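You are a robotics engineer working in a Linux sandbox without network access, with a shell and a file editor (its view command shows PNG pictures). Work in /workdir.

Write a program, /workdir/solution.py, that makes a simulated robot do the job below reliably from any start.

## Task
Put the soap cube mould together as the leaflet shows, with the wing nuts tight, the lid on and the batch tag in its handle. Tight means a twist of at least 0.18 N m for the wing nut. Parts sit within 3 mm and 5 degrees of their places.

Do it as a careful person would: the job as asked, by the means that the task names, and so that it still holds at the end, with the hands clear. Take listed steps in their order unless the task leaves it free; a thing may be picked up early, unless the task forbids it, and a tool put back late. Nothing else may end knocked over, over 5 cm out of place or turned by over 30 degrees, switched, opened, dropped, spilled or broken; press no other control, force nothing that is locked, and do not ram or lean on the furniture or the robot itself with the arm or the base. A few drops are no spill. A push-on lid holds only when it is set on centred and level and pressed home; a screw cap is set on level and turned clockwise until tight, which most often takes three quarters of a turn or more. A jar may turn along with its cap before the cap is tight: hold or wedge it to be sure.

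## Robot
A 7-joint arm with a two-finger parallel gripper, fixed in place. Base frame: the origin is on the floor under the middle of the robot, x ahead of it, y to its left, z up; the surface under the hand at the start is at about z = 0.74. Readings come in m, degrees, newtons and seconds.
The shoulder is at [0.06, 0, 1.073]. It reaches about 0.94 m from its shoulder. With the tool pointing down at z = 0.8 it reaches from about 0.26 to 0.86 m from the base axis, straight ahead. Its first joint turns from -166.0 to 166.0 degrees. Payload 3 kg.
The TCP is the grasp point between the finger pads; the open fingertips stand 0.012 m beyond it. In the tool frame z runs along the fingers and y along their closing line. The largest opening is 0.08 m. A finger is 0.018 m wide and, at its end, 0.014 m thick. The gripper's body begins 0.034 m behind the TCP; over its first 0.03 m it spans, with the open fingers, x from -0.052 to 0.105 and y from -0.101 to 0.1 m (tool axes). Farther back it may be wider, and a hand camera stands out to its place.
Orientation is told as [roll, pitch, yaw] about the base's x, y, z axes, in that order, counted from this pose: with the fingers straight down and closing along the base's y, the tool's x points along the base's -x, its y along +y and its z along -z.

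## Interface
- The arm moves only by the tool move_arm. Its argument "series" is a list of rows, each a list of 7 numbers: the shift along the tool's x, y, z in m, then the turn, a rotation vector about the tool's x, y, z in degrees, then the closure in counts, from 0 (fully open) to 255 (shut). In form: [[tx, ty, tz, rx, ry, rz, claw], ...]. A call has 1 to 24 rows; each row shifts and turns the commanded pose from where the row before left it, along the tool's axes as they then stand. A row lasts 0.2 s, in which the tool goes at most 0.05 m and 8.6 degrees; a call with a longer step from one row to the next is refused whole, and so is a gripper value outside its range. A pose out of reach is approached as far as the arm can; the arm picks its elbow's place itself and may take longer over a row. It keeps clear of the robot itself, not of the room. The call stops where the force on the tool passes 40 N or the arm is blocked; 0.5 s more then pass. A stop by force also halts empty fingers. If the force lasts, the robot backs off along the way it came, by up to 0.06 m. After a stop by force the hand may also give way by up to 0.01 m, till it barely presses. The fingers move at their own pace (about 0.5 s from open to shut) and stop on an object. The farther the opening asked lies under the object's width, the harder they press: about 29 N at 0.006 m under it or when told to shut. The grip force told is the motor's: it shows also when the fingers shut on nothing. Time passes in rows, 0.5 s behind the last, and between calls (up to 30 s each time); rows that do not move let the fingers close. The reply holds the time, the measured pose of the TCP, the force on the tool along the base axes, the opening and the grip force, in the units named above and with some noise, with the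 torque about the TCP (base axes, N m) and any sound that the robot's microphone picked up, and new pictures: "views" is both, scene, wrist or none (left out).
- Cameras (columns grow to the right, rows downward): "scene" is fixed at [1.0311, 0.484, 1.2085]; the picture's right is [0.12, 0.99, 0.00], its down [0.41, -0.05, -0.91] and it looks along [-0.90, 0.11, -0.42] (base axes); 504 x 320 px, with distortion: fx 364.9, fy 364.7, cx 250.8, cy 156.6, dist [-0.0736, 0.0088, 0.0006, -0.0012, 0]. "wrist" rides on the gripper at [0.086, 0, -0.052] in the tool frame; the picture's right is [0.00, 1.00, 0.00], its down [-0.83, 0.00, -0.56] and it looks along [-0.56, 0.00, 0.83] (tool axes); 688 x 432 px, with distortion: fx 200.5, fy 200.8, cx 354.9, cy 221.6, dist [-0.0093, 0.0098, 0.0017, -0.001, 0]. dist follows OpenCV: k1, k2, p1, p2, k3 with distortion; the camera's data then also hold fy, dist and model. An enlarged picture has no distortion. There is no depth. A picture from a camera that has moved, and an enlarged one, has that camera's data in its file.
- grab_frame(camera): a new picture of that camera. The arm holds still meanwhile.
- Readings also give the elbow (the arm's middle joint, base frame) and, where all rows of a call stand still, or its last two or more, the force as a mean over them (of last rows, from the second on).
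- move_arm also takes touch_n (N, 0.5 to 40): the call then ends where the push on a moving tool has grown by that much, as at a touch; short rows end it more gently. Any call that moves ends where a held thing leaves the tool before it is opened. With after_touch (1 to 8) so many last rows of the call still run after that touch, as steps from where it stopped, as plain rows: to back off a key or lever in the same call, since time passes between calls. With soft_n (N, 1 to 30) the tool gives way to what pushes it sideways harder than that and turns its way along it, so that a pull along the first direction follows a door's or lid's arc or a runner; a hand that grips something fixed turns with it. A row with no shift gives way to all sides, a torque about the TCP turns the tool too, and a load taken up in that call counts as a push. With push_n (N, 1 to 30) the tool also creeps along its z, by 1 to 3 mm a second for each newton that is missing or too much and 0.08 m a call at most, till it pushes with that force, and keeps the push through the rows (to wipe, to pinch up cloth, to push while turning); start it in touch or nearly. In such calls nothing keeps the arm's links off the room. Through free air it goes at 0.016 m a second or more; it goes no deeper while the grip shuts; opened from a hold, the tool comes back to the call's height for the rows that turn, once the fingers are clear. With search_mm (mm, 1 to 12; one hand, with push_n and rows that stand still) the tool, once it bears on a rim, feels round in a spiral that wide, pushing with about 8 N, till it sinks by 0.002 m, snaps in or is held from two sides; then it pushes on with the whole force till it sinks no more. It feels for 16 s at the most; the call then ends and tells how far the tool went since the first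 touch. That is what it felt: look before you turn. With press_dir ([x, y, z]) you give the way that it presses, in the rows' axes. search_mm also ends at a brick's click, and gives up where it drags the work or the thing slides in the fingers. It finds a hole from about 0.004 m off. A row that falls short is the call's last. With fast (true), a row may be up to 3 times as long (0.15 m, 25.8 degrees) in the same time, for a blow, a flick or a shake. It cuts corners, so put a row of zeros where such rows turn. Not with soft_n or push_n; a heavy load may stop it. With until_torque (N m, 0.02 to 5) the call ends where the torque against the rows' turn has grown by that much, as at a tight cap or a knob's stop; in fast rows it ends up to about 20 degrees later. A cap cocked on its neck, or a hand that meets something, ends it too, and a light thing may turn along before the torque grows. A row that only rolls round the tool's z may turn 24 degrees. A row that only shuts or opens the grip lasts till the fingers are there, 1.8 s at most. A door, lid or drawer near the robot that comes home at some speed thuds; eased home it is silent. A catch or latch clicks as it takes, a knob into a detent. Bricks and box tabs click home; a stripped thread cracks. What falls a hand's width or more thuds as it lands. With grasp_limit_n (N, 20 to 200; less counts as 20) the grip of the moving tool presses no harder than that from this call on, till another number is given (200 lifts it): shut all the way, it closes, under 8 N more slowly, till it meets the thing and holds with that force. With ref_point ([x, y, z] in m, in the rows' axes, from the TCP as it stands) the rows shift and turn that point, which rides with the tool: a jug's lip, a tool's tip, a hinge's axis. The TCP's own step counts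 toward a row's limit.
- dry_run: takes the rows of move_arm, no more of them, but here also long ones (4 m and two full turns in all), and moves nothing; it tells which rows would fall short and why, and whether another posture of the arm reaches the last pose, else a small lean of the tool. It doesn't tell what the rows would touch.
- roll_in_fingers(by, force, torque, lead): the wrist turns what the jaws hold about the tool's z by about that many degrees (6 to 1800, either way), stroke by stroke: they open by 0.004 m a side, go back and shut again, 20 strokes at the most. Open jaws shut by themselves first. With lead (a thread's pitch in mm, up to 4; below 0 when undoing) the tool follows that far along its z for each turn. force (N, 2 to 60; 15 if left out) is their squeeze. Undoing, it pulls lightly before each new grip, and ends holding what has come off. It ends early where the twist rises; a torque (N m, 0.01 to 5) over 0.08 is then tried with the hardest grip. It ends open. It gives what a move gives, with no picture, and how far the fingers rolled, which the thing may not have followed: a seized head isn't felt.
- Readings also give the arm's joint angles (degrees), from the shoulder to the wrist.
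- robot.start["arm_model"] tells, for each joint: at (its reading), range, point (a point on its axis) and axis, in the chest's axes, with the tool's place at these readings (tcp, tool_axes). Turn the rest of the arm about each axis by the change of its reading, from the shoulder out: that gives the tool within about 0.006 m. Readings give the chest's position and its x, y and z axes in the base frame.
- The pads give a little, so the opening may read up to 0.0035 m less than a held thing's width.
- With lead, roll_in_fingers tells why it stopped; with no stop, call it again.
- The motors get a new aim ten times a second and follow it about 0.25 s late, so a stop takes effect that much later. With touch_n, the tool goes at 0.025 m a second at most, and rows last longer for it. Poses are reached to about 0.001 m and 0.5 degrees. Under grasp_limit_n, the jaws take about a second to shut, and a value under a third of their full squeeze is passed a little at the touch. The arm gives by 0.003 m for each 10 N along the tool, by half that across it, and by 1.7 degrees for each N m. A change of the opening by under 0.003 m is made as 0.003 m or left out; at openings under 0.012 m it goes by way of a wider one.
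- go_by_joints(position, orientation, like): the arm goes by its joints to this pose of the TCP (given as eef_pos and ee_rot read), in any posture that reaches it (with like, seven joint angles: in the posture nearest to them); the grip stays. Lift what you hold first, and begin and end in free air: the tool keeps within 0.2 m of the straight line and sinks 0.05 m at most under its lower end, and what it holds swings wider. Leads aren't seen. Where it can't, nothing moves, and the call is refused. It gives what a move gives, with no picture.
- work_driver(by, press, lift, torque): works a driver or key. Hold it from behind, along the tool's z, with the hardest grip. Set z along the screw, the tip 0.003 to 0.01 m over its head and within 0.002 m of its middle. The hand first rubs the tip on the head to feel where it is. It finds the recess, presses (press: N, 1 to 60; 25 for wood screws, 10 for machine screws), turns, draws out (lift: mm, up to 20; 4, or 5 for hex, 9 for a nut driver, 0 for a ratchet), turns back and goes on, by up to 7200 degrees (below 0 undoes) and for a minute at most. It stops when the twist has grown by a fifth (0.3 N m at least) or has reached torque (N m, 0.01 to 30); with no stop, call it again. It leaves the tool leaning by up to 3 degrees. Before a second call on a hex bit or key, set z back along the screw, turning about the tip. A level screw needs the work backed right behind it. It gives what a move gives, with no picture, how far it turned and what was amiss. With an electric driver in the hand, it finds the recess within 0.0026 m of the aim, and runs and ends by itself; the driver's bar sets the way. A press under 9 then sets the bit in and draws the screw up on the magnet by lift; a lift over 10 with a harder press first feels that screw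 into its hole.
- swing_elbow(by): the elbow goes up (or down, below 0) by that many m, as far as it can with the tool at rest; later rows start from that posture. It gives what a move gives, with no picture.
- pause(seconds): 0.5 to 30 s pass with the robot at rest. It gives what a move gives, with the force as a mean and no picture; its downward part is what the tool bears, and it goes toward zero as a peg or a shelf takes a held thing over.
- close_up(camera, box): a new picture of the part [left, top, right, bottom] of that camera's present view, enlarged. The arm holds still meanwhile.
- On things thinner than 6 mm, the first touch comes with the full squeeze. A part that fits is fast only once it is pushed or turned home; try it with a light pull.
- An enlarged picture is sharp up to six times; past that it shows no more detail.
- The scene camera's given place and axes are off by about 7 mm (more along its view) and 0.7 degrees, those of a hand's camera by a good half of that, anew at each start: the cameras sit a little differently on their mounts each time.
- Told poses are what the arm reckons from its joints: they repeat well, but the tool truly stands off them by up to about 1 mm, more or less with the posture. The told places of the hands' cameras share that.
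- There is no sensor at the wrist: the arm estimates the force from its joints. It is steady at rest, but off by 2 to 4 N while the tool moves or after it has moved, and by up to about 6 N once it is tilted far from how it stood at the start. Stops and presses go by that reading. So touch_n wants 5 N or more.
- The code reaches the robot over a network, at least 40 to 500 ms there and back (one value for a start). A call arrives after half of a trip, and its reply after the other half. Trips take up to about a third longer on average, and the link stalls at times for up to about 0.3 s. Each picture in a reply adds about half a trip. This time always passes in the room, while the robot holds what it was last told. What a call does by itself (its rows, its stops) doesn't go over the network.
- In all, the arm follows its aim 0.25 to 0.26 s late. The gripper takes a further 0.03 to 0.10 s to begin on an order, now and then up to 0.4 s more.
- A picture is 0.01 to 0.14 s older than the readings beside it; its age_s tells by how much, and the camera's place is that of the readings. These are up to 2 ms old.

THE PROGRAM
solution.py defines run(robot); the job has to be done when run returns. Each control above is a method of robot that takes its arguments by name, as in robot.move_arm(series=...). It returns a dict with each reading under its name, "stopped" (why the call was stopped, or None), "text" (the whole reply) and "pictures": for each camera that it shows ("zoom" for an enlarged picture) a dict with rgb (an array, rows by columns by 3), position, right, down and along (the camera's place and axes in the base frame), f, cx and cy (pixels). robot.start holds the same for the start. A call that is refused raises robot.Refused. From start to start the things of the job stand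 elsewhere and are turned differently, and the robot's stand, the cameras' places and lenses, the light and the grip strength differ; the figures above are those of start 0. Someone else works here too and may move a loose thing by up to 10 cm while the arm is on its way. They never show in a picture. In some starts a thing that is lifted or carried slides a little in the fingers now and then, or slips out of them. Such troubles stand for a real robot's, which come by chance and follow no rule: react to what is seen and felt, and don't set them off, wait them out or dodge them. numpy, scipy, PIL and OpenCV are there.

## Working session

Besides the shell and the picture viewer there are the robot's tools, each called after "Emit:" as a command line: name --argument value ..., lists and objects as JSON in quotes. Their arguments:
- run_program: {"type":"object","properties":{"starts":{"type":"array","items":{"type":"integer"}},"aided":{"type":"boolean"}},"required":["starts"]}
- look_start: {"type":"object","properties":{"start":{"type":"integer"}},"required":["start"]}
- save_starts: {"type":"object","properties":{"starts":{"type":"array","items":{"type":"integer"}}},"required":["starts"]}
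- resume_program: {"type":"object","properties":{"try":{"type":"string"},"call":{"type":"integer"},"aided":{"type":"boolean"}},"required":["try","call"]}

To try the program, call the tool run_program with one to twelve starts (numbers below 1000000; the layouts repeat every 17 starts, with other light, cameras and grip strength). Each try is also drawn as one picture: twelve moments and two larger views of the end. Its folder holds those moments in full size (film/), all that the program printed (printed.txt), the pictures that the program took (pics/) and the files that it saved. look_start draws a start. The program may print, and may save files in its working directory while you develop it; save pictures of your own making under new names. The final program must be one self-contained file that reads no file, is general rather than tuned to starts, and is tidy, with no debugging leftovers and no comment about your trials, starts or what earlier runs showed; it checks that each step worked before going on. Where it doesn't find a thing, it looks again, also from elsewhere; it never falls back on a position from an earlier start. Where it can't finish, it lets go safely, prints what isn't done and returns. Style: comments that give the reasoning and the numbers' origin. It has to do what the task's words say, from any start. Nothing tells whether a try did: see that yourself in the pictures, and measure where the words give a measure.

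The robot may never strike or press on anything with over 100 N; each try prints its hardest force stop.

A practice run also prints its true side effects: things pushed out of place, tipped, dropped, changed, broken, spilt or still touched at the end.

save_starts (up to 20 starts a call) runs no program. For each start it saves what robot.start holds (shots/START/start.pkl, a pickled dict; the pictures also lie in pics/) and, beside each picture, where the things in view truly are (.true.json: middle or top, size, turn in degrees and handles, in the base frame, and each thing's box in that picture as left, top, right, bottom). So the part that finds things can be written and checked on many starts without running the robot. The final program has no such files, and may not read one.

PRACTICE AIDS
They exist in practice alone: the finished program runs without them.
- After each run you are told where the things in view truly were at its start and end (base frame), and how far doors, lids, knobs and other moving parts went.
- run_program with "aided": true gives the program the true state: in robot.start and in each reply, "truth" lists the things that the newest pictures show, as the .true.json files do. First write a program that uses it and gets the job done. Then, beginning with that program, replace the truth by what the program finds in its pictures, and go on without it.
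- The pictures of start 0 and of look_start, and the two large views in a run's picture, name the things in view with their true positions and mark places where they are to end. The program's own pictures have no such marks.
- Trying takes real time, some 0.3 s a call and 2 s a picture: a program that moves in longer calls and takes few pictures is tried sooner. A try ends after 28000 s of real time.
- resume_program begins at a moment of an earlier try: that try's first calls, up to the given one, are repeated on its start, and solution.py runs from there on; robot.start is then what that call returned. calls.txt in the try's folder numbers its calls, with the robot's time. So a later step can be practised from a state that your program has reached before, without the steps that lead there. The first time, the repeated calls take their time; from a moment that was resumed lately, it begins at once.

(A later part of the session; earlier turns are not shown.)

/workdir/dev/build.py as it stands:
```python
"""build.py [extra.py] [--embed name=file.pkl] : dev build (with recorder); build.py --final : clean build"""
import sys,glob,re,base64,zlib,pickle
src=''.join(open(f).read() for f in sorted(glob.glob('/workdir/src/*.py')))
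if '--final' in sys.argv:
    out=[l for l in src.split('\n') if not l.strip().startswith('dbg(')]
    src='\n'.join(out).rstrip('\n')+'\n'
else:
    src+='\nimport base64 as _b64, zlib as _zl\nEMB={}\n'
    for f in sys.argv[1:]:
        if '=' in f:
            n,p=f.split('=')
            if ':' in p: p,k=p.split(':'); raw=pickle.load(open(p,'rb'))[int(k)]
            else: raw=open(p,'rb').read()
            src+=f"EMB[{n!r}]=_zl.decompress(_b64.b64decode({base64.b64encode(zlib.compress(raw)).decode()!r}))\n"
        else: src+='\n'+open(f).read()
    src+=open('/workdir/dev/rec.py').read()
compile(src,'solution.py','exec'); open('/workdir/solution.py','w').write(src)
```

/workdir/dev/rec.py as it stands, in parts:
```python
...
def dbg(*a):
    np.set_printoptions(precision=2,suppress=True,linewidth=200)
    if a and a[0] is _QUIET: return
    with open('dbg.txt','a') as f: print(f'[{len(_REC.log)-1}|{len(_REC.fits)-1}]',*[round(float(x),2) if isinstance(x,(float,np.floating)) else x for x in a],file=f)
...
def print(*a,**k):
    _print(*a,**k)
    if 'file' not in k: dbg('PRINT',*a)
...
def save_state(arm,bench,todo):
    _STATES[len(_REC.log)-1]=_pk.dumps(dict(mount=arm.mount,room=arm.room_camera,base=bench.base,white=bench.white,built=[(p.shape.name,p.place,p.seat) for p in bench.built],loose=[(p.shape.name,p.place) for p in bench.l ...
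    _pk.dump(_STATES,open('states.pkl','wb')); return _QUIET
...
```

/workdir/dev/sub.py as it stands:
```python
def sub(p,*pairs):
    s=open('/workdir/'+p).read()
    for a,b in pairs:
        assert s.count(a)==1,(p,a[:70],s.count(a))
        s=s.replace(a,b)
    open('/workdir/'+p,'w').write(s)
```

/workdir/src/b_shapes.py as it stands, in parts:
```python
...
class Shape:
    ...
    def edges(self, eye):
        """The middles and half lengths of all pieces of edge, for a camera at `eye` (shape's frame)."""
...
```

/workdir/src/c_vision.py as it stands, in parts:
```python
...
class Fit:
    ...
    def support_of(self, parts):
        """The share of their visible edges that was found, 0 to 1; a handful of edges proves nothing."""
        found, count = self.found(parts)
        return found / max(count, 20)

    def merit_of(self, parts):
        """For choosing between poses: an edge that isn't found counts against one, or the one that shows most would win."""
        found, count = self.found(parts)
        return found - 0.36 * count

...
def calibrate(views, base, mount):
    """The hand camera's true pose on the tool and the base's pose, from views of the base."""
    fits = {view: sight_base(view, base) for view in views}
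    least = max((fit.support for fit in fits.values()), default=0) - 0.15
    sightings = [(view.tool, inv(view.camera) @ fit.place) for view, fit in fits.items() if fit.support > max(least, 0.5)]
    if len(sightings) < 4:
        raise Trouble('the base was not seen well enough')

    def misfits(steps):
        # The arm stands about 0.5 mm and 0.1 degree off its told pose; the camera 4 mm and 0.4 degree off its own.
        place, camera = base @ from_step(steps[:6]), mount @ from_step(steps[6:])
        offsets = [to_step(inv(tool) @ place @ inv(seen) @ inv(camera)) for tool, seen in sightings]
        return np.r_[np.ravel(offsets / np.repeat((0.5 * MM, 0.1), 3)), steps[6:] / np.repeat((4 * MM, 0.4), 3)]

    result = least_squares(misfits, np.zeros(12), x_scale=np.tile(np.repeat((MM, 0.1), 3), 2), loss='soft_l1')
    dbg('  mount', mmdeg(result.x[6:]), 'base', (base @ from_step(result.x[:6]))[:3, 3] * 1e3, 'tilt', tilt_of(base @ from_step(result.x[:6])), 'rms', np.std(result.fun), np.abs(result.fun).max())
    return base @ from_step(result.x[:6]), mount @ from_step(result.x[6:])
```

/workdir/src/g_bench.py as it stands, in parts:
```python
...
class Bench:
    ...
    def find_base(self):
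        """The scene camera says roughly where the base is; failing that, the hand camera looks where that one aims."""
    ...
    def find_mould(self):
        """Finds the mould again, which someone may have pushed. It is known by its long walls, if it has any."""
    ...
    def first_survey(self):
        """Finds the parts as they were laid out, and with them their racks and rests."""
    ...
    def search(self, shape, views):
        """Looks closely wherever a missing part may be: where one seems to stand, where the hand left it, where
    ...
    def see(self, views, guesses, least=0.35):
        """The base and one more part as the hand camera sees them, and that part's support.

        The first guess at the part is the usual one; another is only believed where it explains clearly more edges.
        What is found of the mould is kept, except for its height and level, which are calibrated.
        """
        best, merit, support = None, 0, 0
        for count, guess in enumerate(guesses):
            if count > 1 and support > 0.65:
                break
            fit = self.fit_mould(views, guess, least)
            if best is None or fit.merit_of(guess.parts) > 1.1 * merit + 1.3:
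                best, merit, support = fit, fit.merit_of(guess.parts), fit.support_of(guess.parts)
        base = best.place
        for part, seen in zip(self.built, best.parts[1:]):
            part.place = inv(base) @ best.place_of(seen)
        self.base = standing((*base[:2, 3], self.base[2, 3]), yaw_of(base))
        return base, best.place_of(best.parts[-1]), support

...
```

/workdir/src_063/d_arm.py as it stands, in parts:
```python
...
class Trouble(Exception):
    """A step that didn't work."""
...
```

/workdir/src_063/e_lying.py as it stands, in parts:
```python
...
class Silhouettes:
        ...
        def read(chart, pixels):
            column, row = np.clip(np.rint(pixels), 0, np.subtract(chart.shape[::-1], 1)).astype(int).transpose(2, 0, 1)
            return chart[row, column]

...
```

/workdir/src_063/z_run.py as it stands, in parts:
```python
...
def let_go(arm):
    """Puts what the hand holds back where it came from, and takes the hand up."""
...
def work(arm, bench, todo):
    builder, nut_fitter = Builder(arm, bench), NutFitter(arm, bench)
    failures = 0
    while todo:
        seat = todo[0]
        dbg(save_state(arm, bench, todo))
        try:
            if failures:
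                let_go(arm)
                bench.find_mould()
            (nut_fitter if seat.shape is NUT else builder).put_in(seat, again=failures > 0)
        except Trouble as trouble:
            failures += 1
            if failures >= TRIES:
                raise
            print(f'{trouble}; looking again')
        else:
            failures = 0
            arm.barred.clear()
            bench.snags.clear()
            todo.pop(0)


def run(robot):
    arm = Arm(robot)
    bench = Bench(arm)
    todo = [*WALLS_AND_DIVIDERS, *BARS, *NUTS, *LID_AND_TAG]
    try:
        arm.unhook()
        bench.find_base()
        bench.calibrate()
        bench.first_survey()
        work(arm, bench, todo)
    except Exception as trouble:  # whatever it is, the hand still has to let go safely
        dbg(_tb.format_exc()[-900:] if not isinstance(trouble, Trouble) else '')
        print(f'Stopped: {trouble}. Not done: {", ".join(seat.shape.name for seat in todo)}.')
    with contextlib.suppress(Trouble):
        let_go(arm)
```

View /workdir/m1.png

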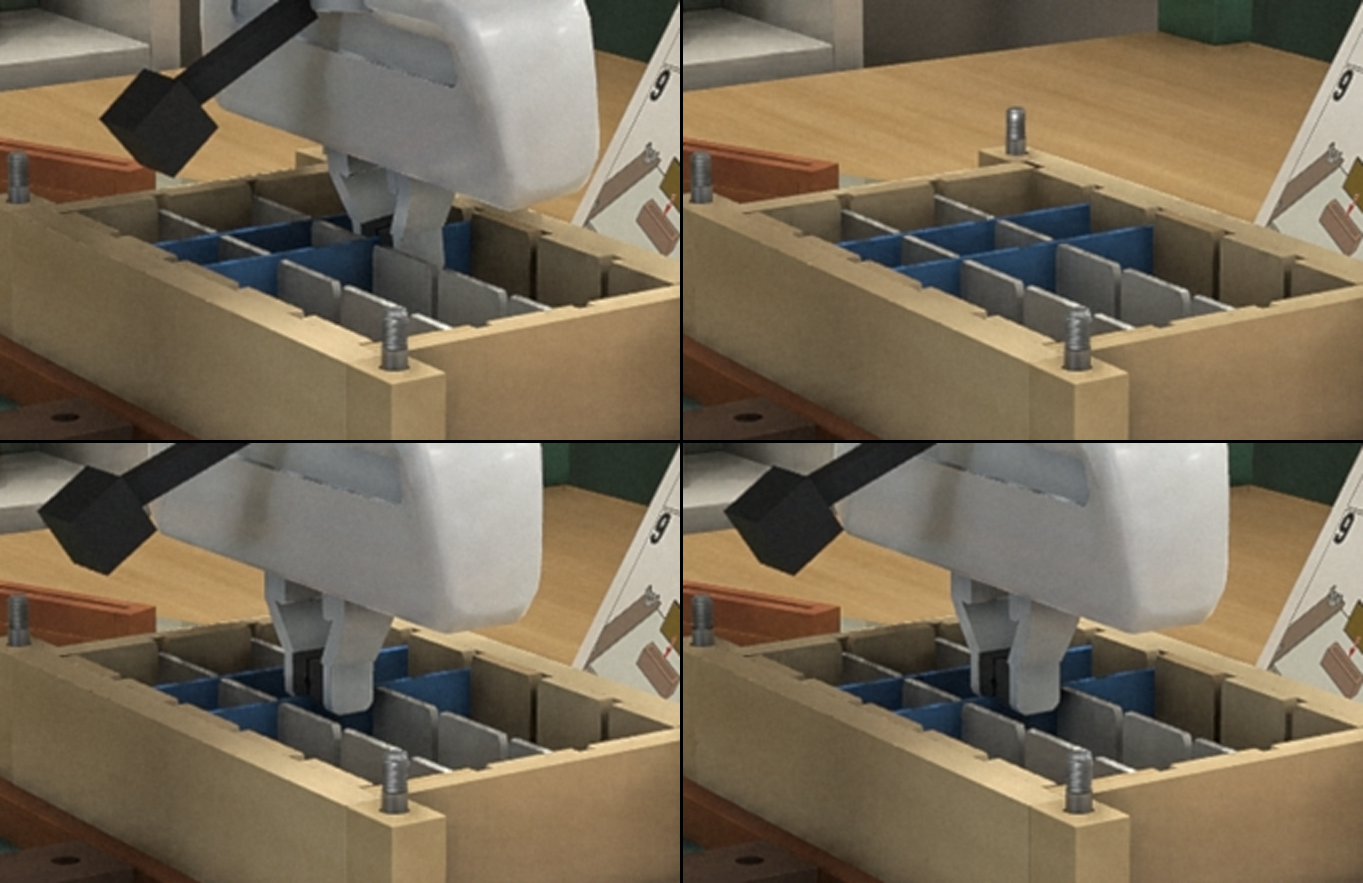

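```bash
cd /workdir && cat > dev/t77.py <<'E'
import glob,re,os,sys
n=0;tot=0
for d in sorted(glob.glob('/workdir/runs/0[456]*')):
    if not os.path.exists(d+'/dbg.txt') or int(os.path.basename(d)[:3])<43: continue
    grp=[];part=''
    for l in open(d+'/dbg.txt'):
        if '=====' in l: part=l.split('=====')[1][:16]
        m=re.search(r'  mould \[.*\] ([\d.]+) \| part \[(.*)\] ([\d.]+) (\d+)',l)
        if m: grp.append((float(m[3]),int(m[4]))); continue
        if 'in seat' in l and grp:
            tot+=1; best=0; mer=lambda g:(g[0]-.36)*g[1]
            for i,g in enumerate(grp):
                if i and mer(g)>1.1*mer(grp[best])+1.3: best=i
            if best and grp[best][0]>.6: print(os.path.basename(d),part,l.split(']')[0],grp[0],grp[best],' '.join(l.split('in seat')[1].split())[:50])
        grp=[]
print(tot)
E
python3 dev/t77.py
```

```text
054_start101  clamp bar grasp [354|139 (0.43, 191) (0.82, 191) [-0.8 -0.21 6.53 1.78 0.03 -0.01] 0.82
054_start102  clamp bar grasp [350|137 (0.45, 184) (0.83, 191) [-0.5 -0.37 6.49 0.99 0.05 0.11] 0.83
054_start102  clamp bar grasp [389|150 (0.58, 160) (0.85, 189) [ 0.84 0.5 6.18 -2.58 0.08 0.04] 0.85
054_start104  short divider g [371|225 (0.46, 103) (0.61, 149) [-0.33 0.96 22.44 0.49 -0.29 0.01] 0.61
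054_start107  clamp bar grasp [350|137 (0.37, 187) (0.82, 191) [-0.62 -0.05 6.09 0.57 0.08 0.21] 0.82
057_start112  clamp bar grasp [418|238 (0.57, 188) (0.86, 190) [-0.61 0.62 6.37 -2.07 0.05 -0.13] 0.86
057_start118  clamp bar grasp [352|137 (0.41, 185) (0.85, 190) [-0.61 -0.4 6.39 2.13 0.15 -0. ] 0.85
059_start0  clamp bar grasp [539|402 (0.62, 193) (0.88, 188) [-0.24 0.18 3.65 0.54 -2.36 0.65] 0.88
059_start11  clamp bar grasp [1057|1364 (0.36, 186) (0.81, 191) [-0.58 0.19 6.27 0.1 0.15 0.19] 0.81
059_start13  long divider gr [344|321 (0.89, 256) (0.9, 282) [-0.46 0.21 -0.44 -0.25 0.08 0.1 ] 0.9
059_start15  clamp bar grasp [707|612 (0.38, 190) (0.81, 192) [-0.39 -0.27 6.39 1.4 0.1 0.03] 0.81
059_start7  drag long divid [401|573 (0.67, 234) (0.77, 259) [-1.36 0.07 7.77 0.08 1.61 0.6 ] 0.77
059_start7  again long divi [423|583 (0.68, 226) (0.75, 251) [-2.1 -2.42 8.72 0.93 1.49 0.38] 0.75
059_start7  short divider g [1800|1869 (0.78, 98) (0.88, 103) [-0.05 -1.33 2.37 -1.02 -0.11 0.03] 0.88
059_start7  again short div [1817|1875 (0.81, 107) (0.86, 112) [ 0.12 -0.69 2.3 -0.56 -0.01 0.12] 0.86
059_start7  short divider g [2273|2190 (0.75, 101) (0.79, 111) [-0.21 -1.3 1.19 -0.39 0.12 0.1 ] 0.79
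059_start7  clamp bar grasp [2668|2804 (0.59, 190) (0.89, 187) [-0.2 0.86 3.49 0.25 2.25 -0.13] 0.89
063_start124  clamp bar grasp [377|146 (0.5, 169) (0.86, 193) [-0.63 0.9 6.29 -0.87 -0.07 -0.03] 0.86
063_start128  long divider gr [533|1225 (0.81, 209) (0.86, 213) [-1.46 -1.52 -0.86 0.08 0.09 0.16] 0.86
063_start130  clamp bar grasp [374|144 (0.61, 194) (0.85, 196) [ 0.11 -0.02 3.58 0.22 2.3 -0.51] 0.85
063_start131  short divider g [625|362 (0.9, 83) (0.83, 122) [ 0.36 -0.04 9.55 0.07 -0.19 0.13] 0.83
063_start131  again short div [753|425 (0.87, 87) (0.83, 128) [ 0.88 0.32 9.61 0.24 -0.25 -0.29] 0.83
063_start131  again short div [881|488 (0.88, 99) (0.82, 129) [ 0.92 0.07 9.83 0.03 -0.2 -0.23] 0.82
063_start131  again short div [1009|551 (0.87, 78) (0.82, 118) [ 0.56 -0.43 9.96 -0.06 -0.3 -0.37] 0.82
063_start131  again short div [1137|614 (0.76, 107) (0.82, 122) [ 1.14 -0.29 9.88 -0.01 -0.37 -0.43] 0.82
063_start131  again short div [1265|677 (0.86, 79) (0.8, 121) [ 0.24 -0.76 9.88 -0.23 -0.33 0.05] 0.8
063_start131  again short div [1393|740 (0.72, 108) (0.8, 127) [ 1.37 -0.87 9.78 -0.29 -0.3 0.04] 0.8
063_start131  again short div [1519|804 (0.62, 91) (0.66, 138) [ 1.2 -0.32 18.15 -0.48 0.21 0.11] 0.66
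063_start132  lid grasp 0 0 0 [974|597 (0.65, 712) (0.69, 714) [ 0.37 -0.11 0.19 0.05 -0.12 0.01] 0.69
789
```

```bash
cd /workdir && python3 - <<'E'
exec(open('/workdir/dev/sub.py').read())
sub('src/g_bench.py',('''        The first guess at the part is the usual one; another is only believed where it explains clearly more edges.
        What is found''','''        The first guess at the part is the usual one. Another is only believed where it explains clearly more edges,
        and no smaller a share of its own: from the side, a divider that is too high lines up with the one behind it.
        What is found'''),
('''            if best is None or fit.merit_of(guess.parts) > 1.1 * merit + 1.3:
''','''            if best is None or fit.merit_of(guess.parts) > 1.1 * merit + 1.3 and fit.support_of(guess.parts) > support - 0.02:
'''))
sub('src/c_vision.py',('''    dbg('  mount',''','''    if np.abs(result.fun[:-6]).max() > 6:
        raise Trouble('the views of the base do not agree')
    dbg('  mount','''))
sub('src/z_run.py',('''        dbg(save_state(arm, bench, todo))
        try:
            if failures:
                let_go(arm)
                bench.find_mould()
''','''        try:
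            if bench.table is None:
                bench.find_base()
                bench.calibrate()
                bench.first_survey()
            elif failures:
                let_go(arm)
                bench.find_mould()
            dbg(save_state(arm, bench, todo))
'''),('''        bench.find_base()
        bench.calibrate()
        bench.first_survey()
        work(''','''        work('''))
E
grep -n -B7 -A4 "force on the tool passed" runs/063_start130/dbg.txt | grep -v "  mould \[" | cut -c1-250; for s in 121 123; do grep -B4 -A1 "PRINT" runs/063_start$s/dbg.txt | grep -v "  mould \[" | cut -c1-170; done; grep -n "def save_state" -A10 dev/rec.py dev/x_*.py | head -20 | cut -c1-200
```

```text
251-[749|461]   nut [275.3  464.95 749.22] tilt 0.25 xtilt -0.16 yaw 64.59 low 749.19 0.77
252-[749|461] survey 5 views, missing []
253-[749|461] ===== nut [ 0.12 -0.07] pitch 0.0 yaws 323.97 59.97 t 1458.6
254-[749|461]   right nut 16.28 tilt -0.16 leans 10 -10 swing 0 [341.77 405.27 748.51]
255-[754|462]   over nut [0.26 0.1  0.   0.   0.   0.09] 0.79
256-[758|462]    stopped: stopped in row 2: the force on the tool changed by as much as was aske [ 0.  -3.2  1.3] [0.1  0.07 0.24] 24.8
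257-[758|462]   at nut [-0.97 -0.25 -6.51 -0.07 -0.1   0.18] [ 0.  -3.2  1.3]
258:[759|462]    stopped: stopped in row 1: the force on the tool passed its limit at 40 N (the  [ 1.2 -3.2  0.1] [0.14 0.24 0.21] 13.6
259-[760|462]   lifted 2.8 [ 1.4 -1.2 -2.2]
260-[764|462]    stopped: stopped in row 4: the force on the tool changed by as much as was aske [ 1.4 -1.9 -1. ] [0.09 0.05 0.21] 2.8
261-[764|462]   set down [-2.18 -0.26 -9.52  0.02 -0.1   0.09] [ 1.4 -1.9 -1. ]
262-[774|486]   nut [341.52 405.02 749.55] tilt 1.04 xtilt 0.79 yaw -115.15 low 749.4 0.78
[136|64] ===== short wall grasp -27 -4 0 46.0 yaw 88 way 0.0  t 204.9
[140|66]   part  [ 0.37  0.18  0.51 -0.07 -0.15  0.11] 0.92 0.83 88
[145|66]    stopped: stopped in row 4: the held thing left the tool; the commanded pose is  [-1.7 -0.5  0.4] [ 0.07 -0.35 -0.03] 0.0
[145|66]   lifted 0.0 [-1.7 -0.5  0.4] [ 0.07 -0.35 -0.03]
[145|66] PRINT the fingers missed the short wall; looking again
[151|73]   mould again [ 0.59 -0.35  0.19 -0.    0.1   0.08] [np.float64(0.88), np.float64(0.88), np.float64(0.44), np.float64(0.88), np.float64(0.5), np.float64(0.51), n
--
[954|626]   down  [0. 0. 0.] [ 0.13  0.22  0.28 -0.02 -0.01 -0.13] [-1.7 -2.   4.8] lowest -39.66
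[958|628]   in seat [ 0.91  0.63  1.8  -0.09  0.13 -0.04] 0.76
[958|628] PRINT real s 2300 cpu 293
[112|56] ===== short wall grasp 0 0 0 46.0 yaw 89 way 0.0  t 178.7
[116|58]   part  [-0.19 -0.5  -0.07 -0.01  0.03  0.02] 0.94 0.92 121
[121|58]    stopped: stopped in row 4: the held thing left the tool; the commanded pose is  [-0.3 -0.6 -1.4] [-0.15 -0.2   0.08] 0.0
[121|58]   lifted 0.0 [-0.3 -0.6 -1.4] [-0.15 -0.2   0.08]
[121|58] PRINT the fingers missed the short wall; looking again
[127|65]   mould again [ 0.78 -0.45 -0.33 -0.07 -0.04  0.07] [np.float64(0.88), np.float64(0.88), np.float64(0.45), np.float64(0.88), np.float64(0.36), np.float64(0.55), 
--
[907|586]   down  [ 0.  -0.7  0. ] [ 0.26  0.08  0.5   0.22 -0.04 -0.49] [ 2.1 -3.5  6.9] lowest -33.23
[911|588]   in seat [-0.11 -0.97  0.32 -0.18  0.08 -0.51] 0.91
[911|588] PRINT real s 2200 cpu 275
dev/rec.py:45:def save_state(arm,bench,todo):
dev/rec.py-46-    _STATES[len(_REC.log)-1]=_pk.dumps(dict(mount=arm.mount,room=arm.room_camera,base=bench.base,white=bench.white,built=[(p.shape.name,p.place,p.seat) for p in bench.built],loose=[(p.sh
dev/rec.py-47-    _pk.dump(_STATES,open('states.pkl','wb')); return _QUIET
dev/rec.py-48-_STATES={}; _QUIET=object()
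```

```bash
cd /workdir && sed -n '150,299p' src/i_nuts.py
```

```text
        arm.grip(width + self.PLAY)
        self.bench.loose.remove(nut)
        arm.move(raised(arm.aim, 0.025), speed=0.04)
        dbg('  lifted', arm.opening * 1e3, arm.force)
        if arm.opening < MM:
            raise Trouble('the fingers missed the wing nut')

    def move(self, nut, grasp, setting, spot):
        arm = self.arm
        self.grip(nut, grasp.tool, grasp.width, grasp.to_ground)
        arm.travel(raised(setting, 0.02), setting)
        if not arm.move(raised(setting, 0.004), speed=0.025, touch_n=6):
            arm.move(raised(setting, -0.003), speed=0.006, touch_n=5)
        dbg('  set down', mmdeg(to_step(inv(setting) @ arm.tool)), arm.force)
        arm.release()
        arm.move(raised(arm.aim, 0.03), speed=0.06)
        nut = self.bench.measure_nut(spot)
        if nut is None:
            raise Trouble('a wing nut is not where it was set down')
        self.bench.loose.append(nut)

    def take(self, grasp):
        """Lifts a nut that stands on its foot with this grasp; if there is none, one is first set down that way."""
        bench = self.bench
        for _ in range(6):
            nuts = sorted((part for part in bench.loose if part.shape is NUT), key=lambda nut: tilt_of(nut.place))
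            for nut in nuts:
                tool = self.upright_grasp(nut, nut.place, grasp) if tilt_of(nut.place) < 5 else None
                if tool is not None:
                    return self.grip(nut, tool, WING_SPAN)
            plans = ((nut, planner(nut, self.roomy_spots(nut, grasp)))
                     for planner in (self.plan_righting, self.plan_shift) for nut in nuts)
            nut, plan = next(((nut, plan) for nut, plan in plans if plan), (None, None))
            if nut is None:
                raise Trouble('the hand finds no room at a wing nut' if nuts else 'no wing nut was found')
            self.move(nut, *plan)
        raise Trouble('a wing nut would not stand')

    # On the stud

    def plan_start(self, stud):
        """The grasp on the wings' tips, and the yaws through which it can turn the nut on this stud.

        At the end of its reach the hand has to lean outward, which leaves less of a turn.
        """
        yaws = self.arm.bearing(stud[:3, 3]) - np.arange(self.STROKE_START, 100, 6)
        for pitch in (0, 8, 12, 16, 20):
            # The tips lie as deep on the pads as leaves 2 mm between the fingers and the ground.
            grasp = shift(z=WING_WIDEST) @ turn('y', -pitch) @ shift(z=pitch / 8 * MM) @ DOWN
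            reached = [yaw for yaw in yaws if self.arm.reaches(standing(stud[:3, 3], yaw) @ shift(z=0.008) @ grasp)]
            if len(reached) > 16:
                return turn('z', -90) @ grasp, reached[0] + 90, reached[-1] + 90
        raise Trouble('a stud is out of reach')

    def start(self, seat):
        """Sets a nut on its stud and turns it in the grip till the thread has taken."""
        arm, bench = self.arm, self.bench
        grasp, first, last = self.plan_start(bench.base @ seat.place)
        dbg('===== nut', seat.place[:2, 3], 'pitch', tilt_of(grasp @ DOWN), 'yaws', first, last, 't', arm.reply['t'])
        self.take(grasp)
        if not arm.holds(WING_SPAN):
            raise Trouble('the fingers missed the tips of the wings')
        in_hand = inv(grasp)

        def tool_over(base, height, yaw):
            return standing(apply(base @ seat.place, (0, 0, height)), yaw) @ inv(in_hand)

        # It is carried round the mould, out of whose cells the fingers couldn't get it.
        over = tool_over(bench.base, seat.entry + 0.008, first)
        corner = apply(bench.base, (np.copysign(0.2, seat.place[0, 3]), -0.14, 0.1))
        with contextlib.suppress(Trouble):
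            arm.travel(arm.overhead(tool_pose(corner, first - 90 + arm.bearing(corner) - arm.bearing(over[:3, 3]))))
        base, in_hand = bench.bring(NUT, in_hand, inv(bench.base) @ over @ in_hand)
        dbg('  in hand', mmdeg(to_step(grasp @ in_hand)))
        if tilt_of(arm.tool @ in_hand) > 8:
            raise Trouble('a wing nut has swivelled in the fingers')
        if not arm.move(tool_over(base, seat.entry + 0.003, first), speed=0.025, touch_n=10, rest=1):
            arm.move(tool_over(base, seat.entry - 0.005, first), speed=0.006, touch_n=6)
        dbg('  on stud', mmdeg(to_step(inv(standing((base @ seat.place)[:3, 3], first)) @ arm.tool @ in_hand)), arm.force)
        height = (inv(base @ seat.place) @ arm.tool @ in_hand)[2, 3]
        # It meets the stud's tip within 2 mm of where that is expected, unless it isn't held as it seems to be.
        if abs(height - seat.entry) > 0.004:
            raise Trouble('a wing nut has not met its stud')
        lead = PITCH * (first - last) / 360
        arm.move(tool_over(base, height - 0.0005, first))
        arm.follow([tool_over(base, height - 0.0005 - lead * part, first + part * (last - first))
                    for part in np.linspace(0, 1, round((first - last) / 7))[1:]], rest=1)
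        dbg('  turned ', mmdeg(to_step(inv(standing((base @ seat.place)[:3, 3], last)) @ arm.tool @ in_hand)), arm.force, arm.torque)
        arm.release()
        arm.move(arm.within_reach(raised(arm.aim, 0.03)), speed=0.08)

    def run_down(self, stud, wings, height):
        """Drives the nut with the open fingers astride its hub, as with a key. True once it takes the full twist."""
        arm = self.arm
        bearing = arm.bearing(stud)

        def tool(height, yaw, lean):
            """The tool leans about the height at which it meets the wings."""
            frame = standing(stud + (0, 0, WING_WIDEST), bearing) @ turn('y', -lean)
            return frame @ standing((0, 0, height - WING_WIDEST), yaw - bearing) @ DOWN

        # Down, the fingers end over the seated hub; up, they clear the wings of a nut that has just taken.
        down, up = HUB_HEIGHT * MM + FINGER_END, 0.046
        lean = next((lean for lean in range(15) if arm.reaches(tool(down, bearing, lean))), 15)
        last = bearing - self.STROKE_START - self.STROKE
        yaw = last + 50 + (wings - last - 50) % 180
        arm.travel(tool(up, yaw, lean))
        arm.jaws(HUB_WIDTH + 0.0034)
        tight, free_strokes = False, (height - 1.5 * MM) / (PITCH / 2)
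        for stroke in range(16):
            if arm.move(tool(down, yaw, lean), speed=0.025, touch_n=8):
                break
            # A stop takes effect 0.25 s late, so the strokes that may meet the bar go slowly.
            if arm.roll(yaw - last, pace=23.5 if stroke < free_strokes else 4, until_torque=self.TWIST):
                # A stop at speed can be a jolt: the twist is tried again slowly, from clear of the wings.
                arm.roll(-10)
                dbg('  free', arm.torque, tool_yaw(arm.tool))
                tight = 'torque' in (arm.roll(36, pace=1.5, until_torque=self.TWIST) or '')
                dbg('  tight', tight, 'stroke', stroke, 'lean', lean, arm.torque, arm.force, tool_yaw(arm.tool), arm.opening * 1e3)
                break
            yaw = last + self.STROKE
            arm.move(tool(down, last + 5, lean), tool(up, last + 5, lean))
            arm.roll(5 - self.STROKE, rest=1)
        arm.move(arm.aim @ turn('z', -8), arm.aim @ turn('z', -8) @ shift(z=-0.03))
        return tight

    def see_on_stud(self, seat):
        stud = (self.bench.base @ seat.place)[:3, 3]
        nut = self.bench.measure_nut(stud + NUT_MIDDLE[:3, 3], stud[2] + np.array([0, 0.004, 0.008]))
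        return nut if nut is not None and np.linalg.norm(nut.place[:2, 3] - stud[:2]) < 0.008 else None

    def put_in(self, seat, again):
        """On a second try the stud is looked at first: it may have its nut already."""
        bench = self.bench
        if not again or self.see_on_stud(seat) is None:
            if again or not any(part.shape is NUT for part in bench.loose):
                bench.survey(with_nuts=True)
            self.start(seat)
        tight = False
        for _ in range(5):
            nut, stud = self.see_on_stud(seat), (bench.base @ seat.place)[:3, 3]
            if nut is None:
                raise Trouble('a wing nut has come off its stud')
            # The camera puts a seated nut 0.8 mm high.
            height = nut.place[2, 3] - stud[2] - 0.8 * MM
            if tight and height < MM:
                bench.built.append(Part(NUT, standing(seat.place[:3, 3], yaw_of(inv(bench.base) @ nut.place)), seat.place))
                return
            tight = self.run_down(np.r_[nut.place[:2, 3], stud[2]], yaw_of(nut.place), height)
        raise Trouble('a wing nut would not come tight')
```

```bash
cd /workdir; python3 dev/build.py && python3 -c "import ast;ast.parse(open('solution.py').read())" && rm -rf src_064 && cp -r src src_064
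```

```text
(no output)
```

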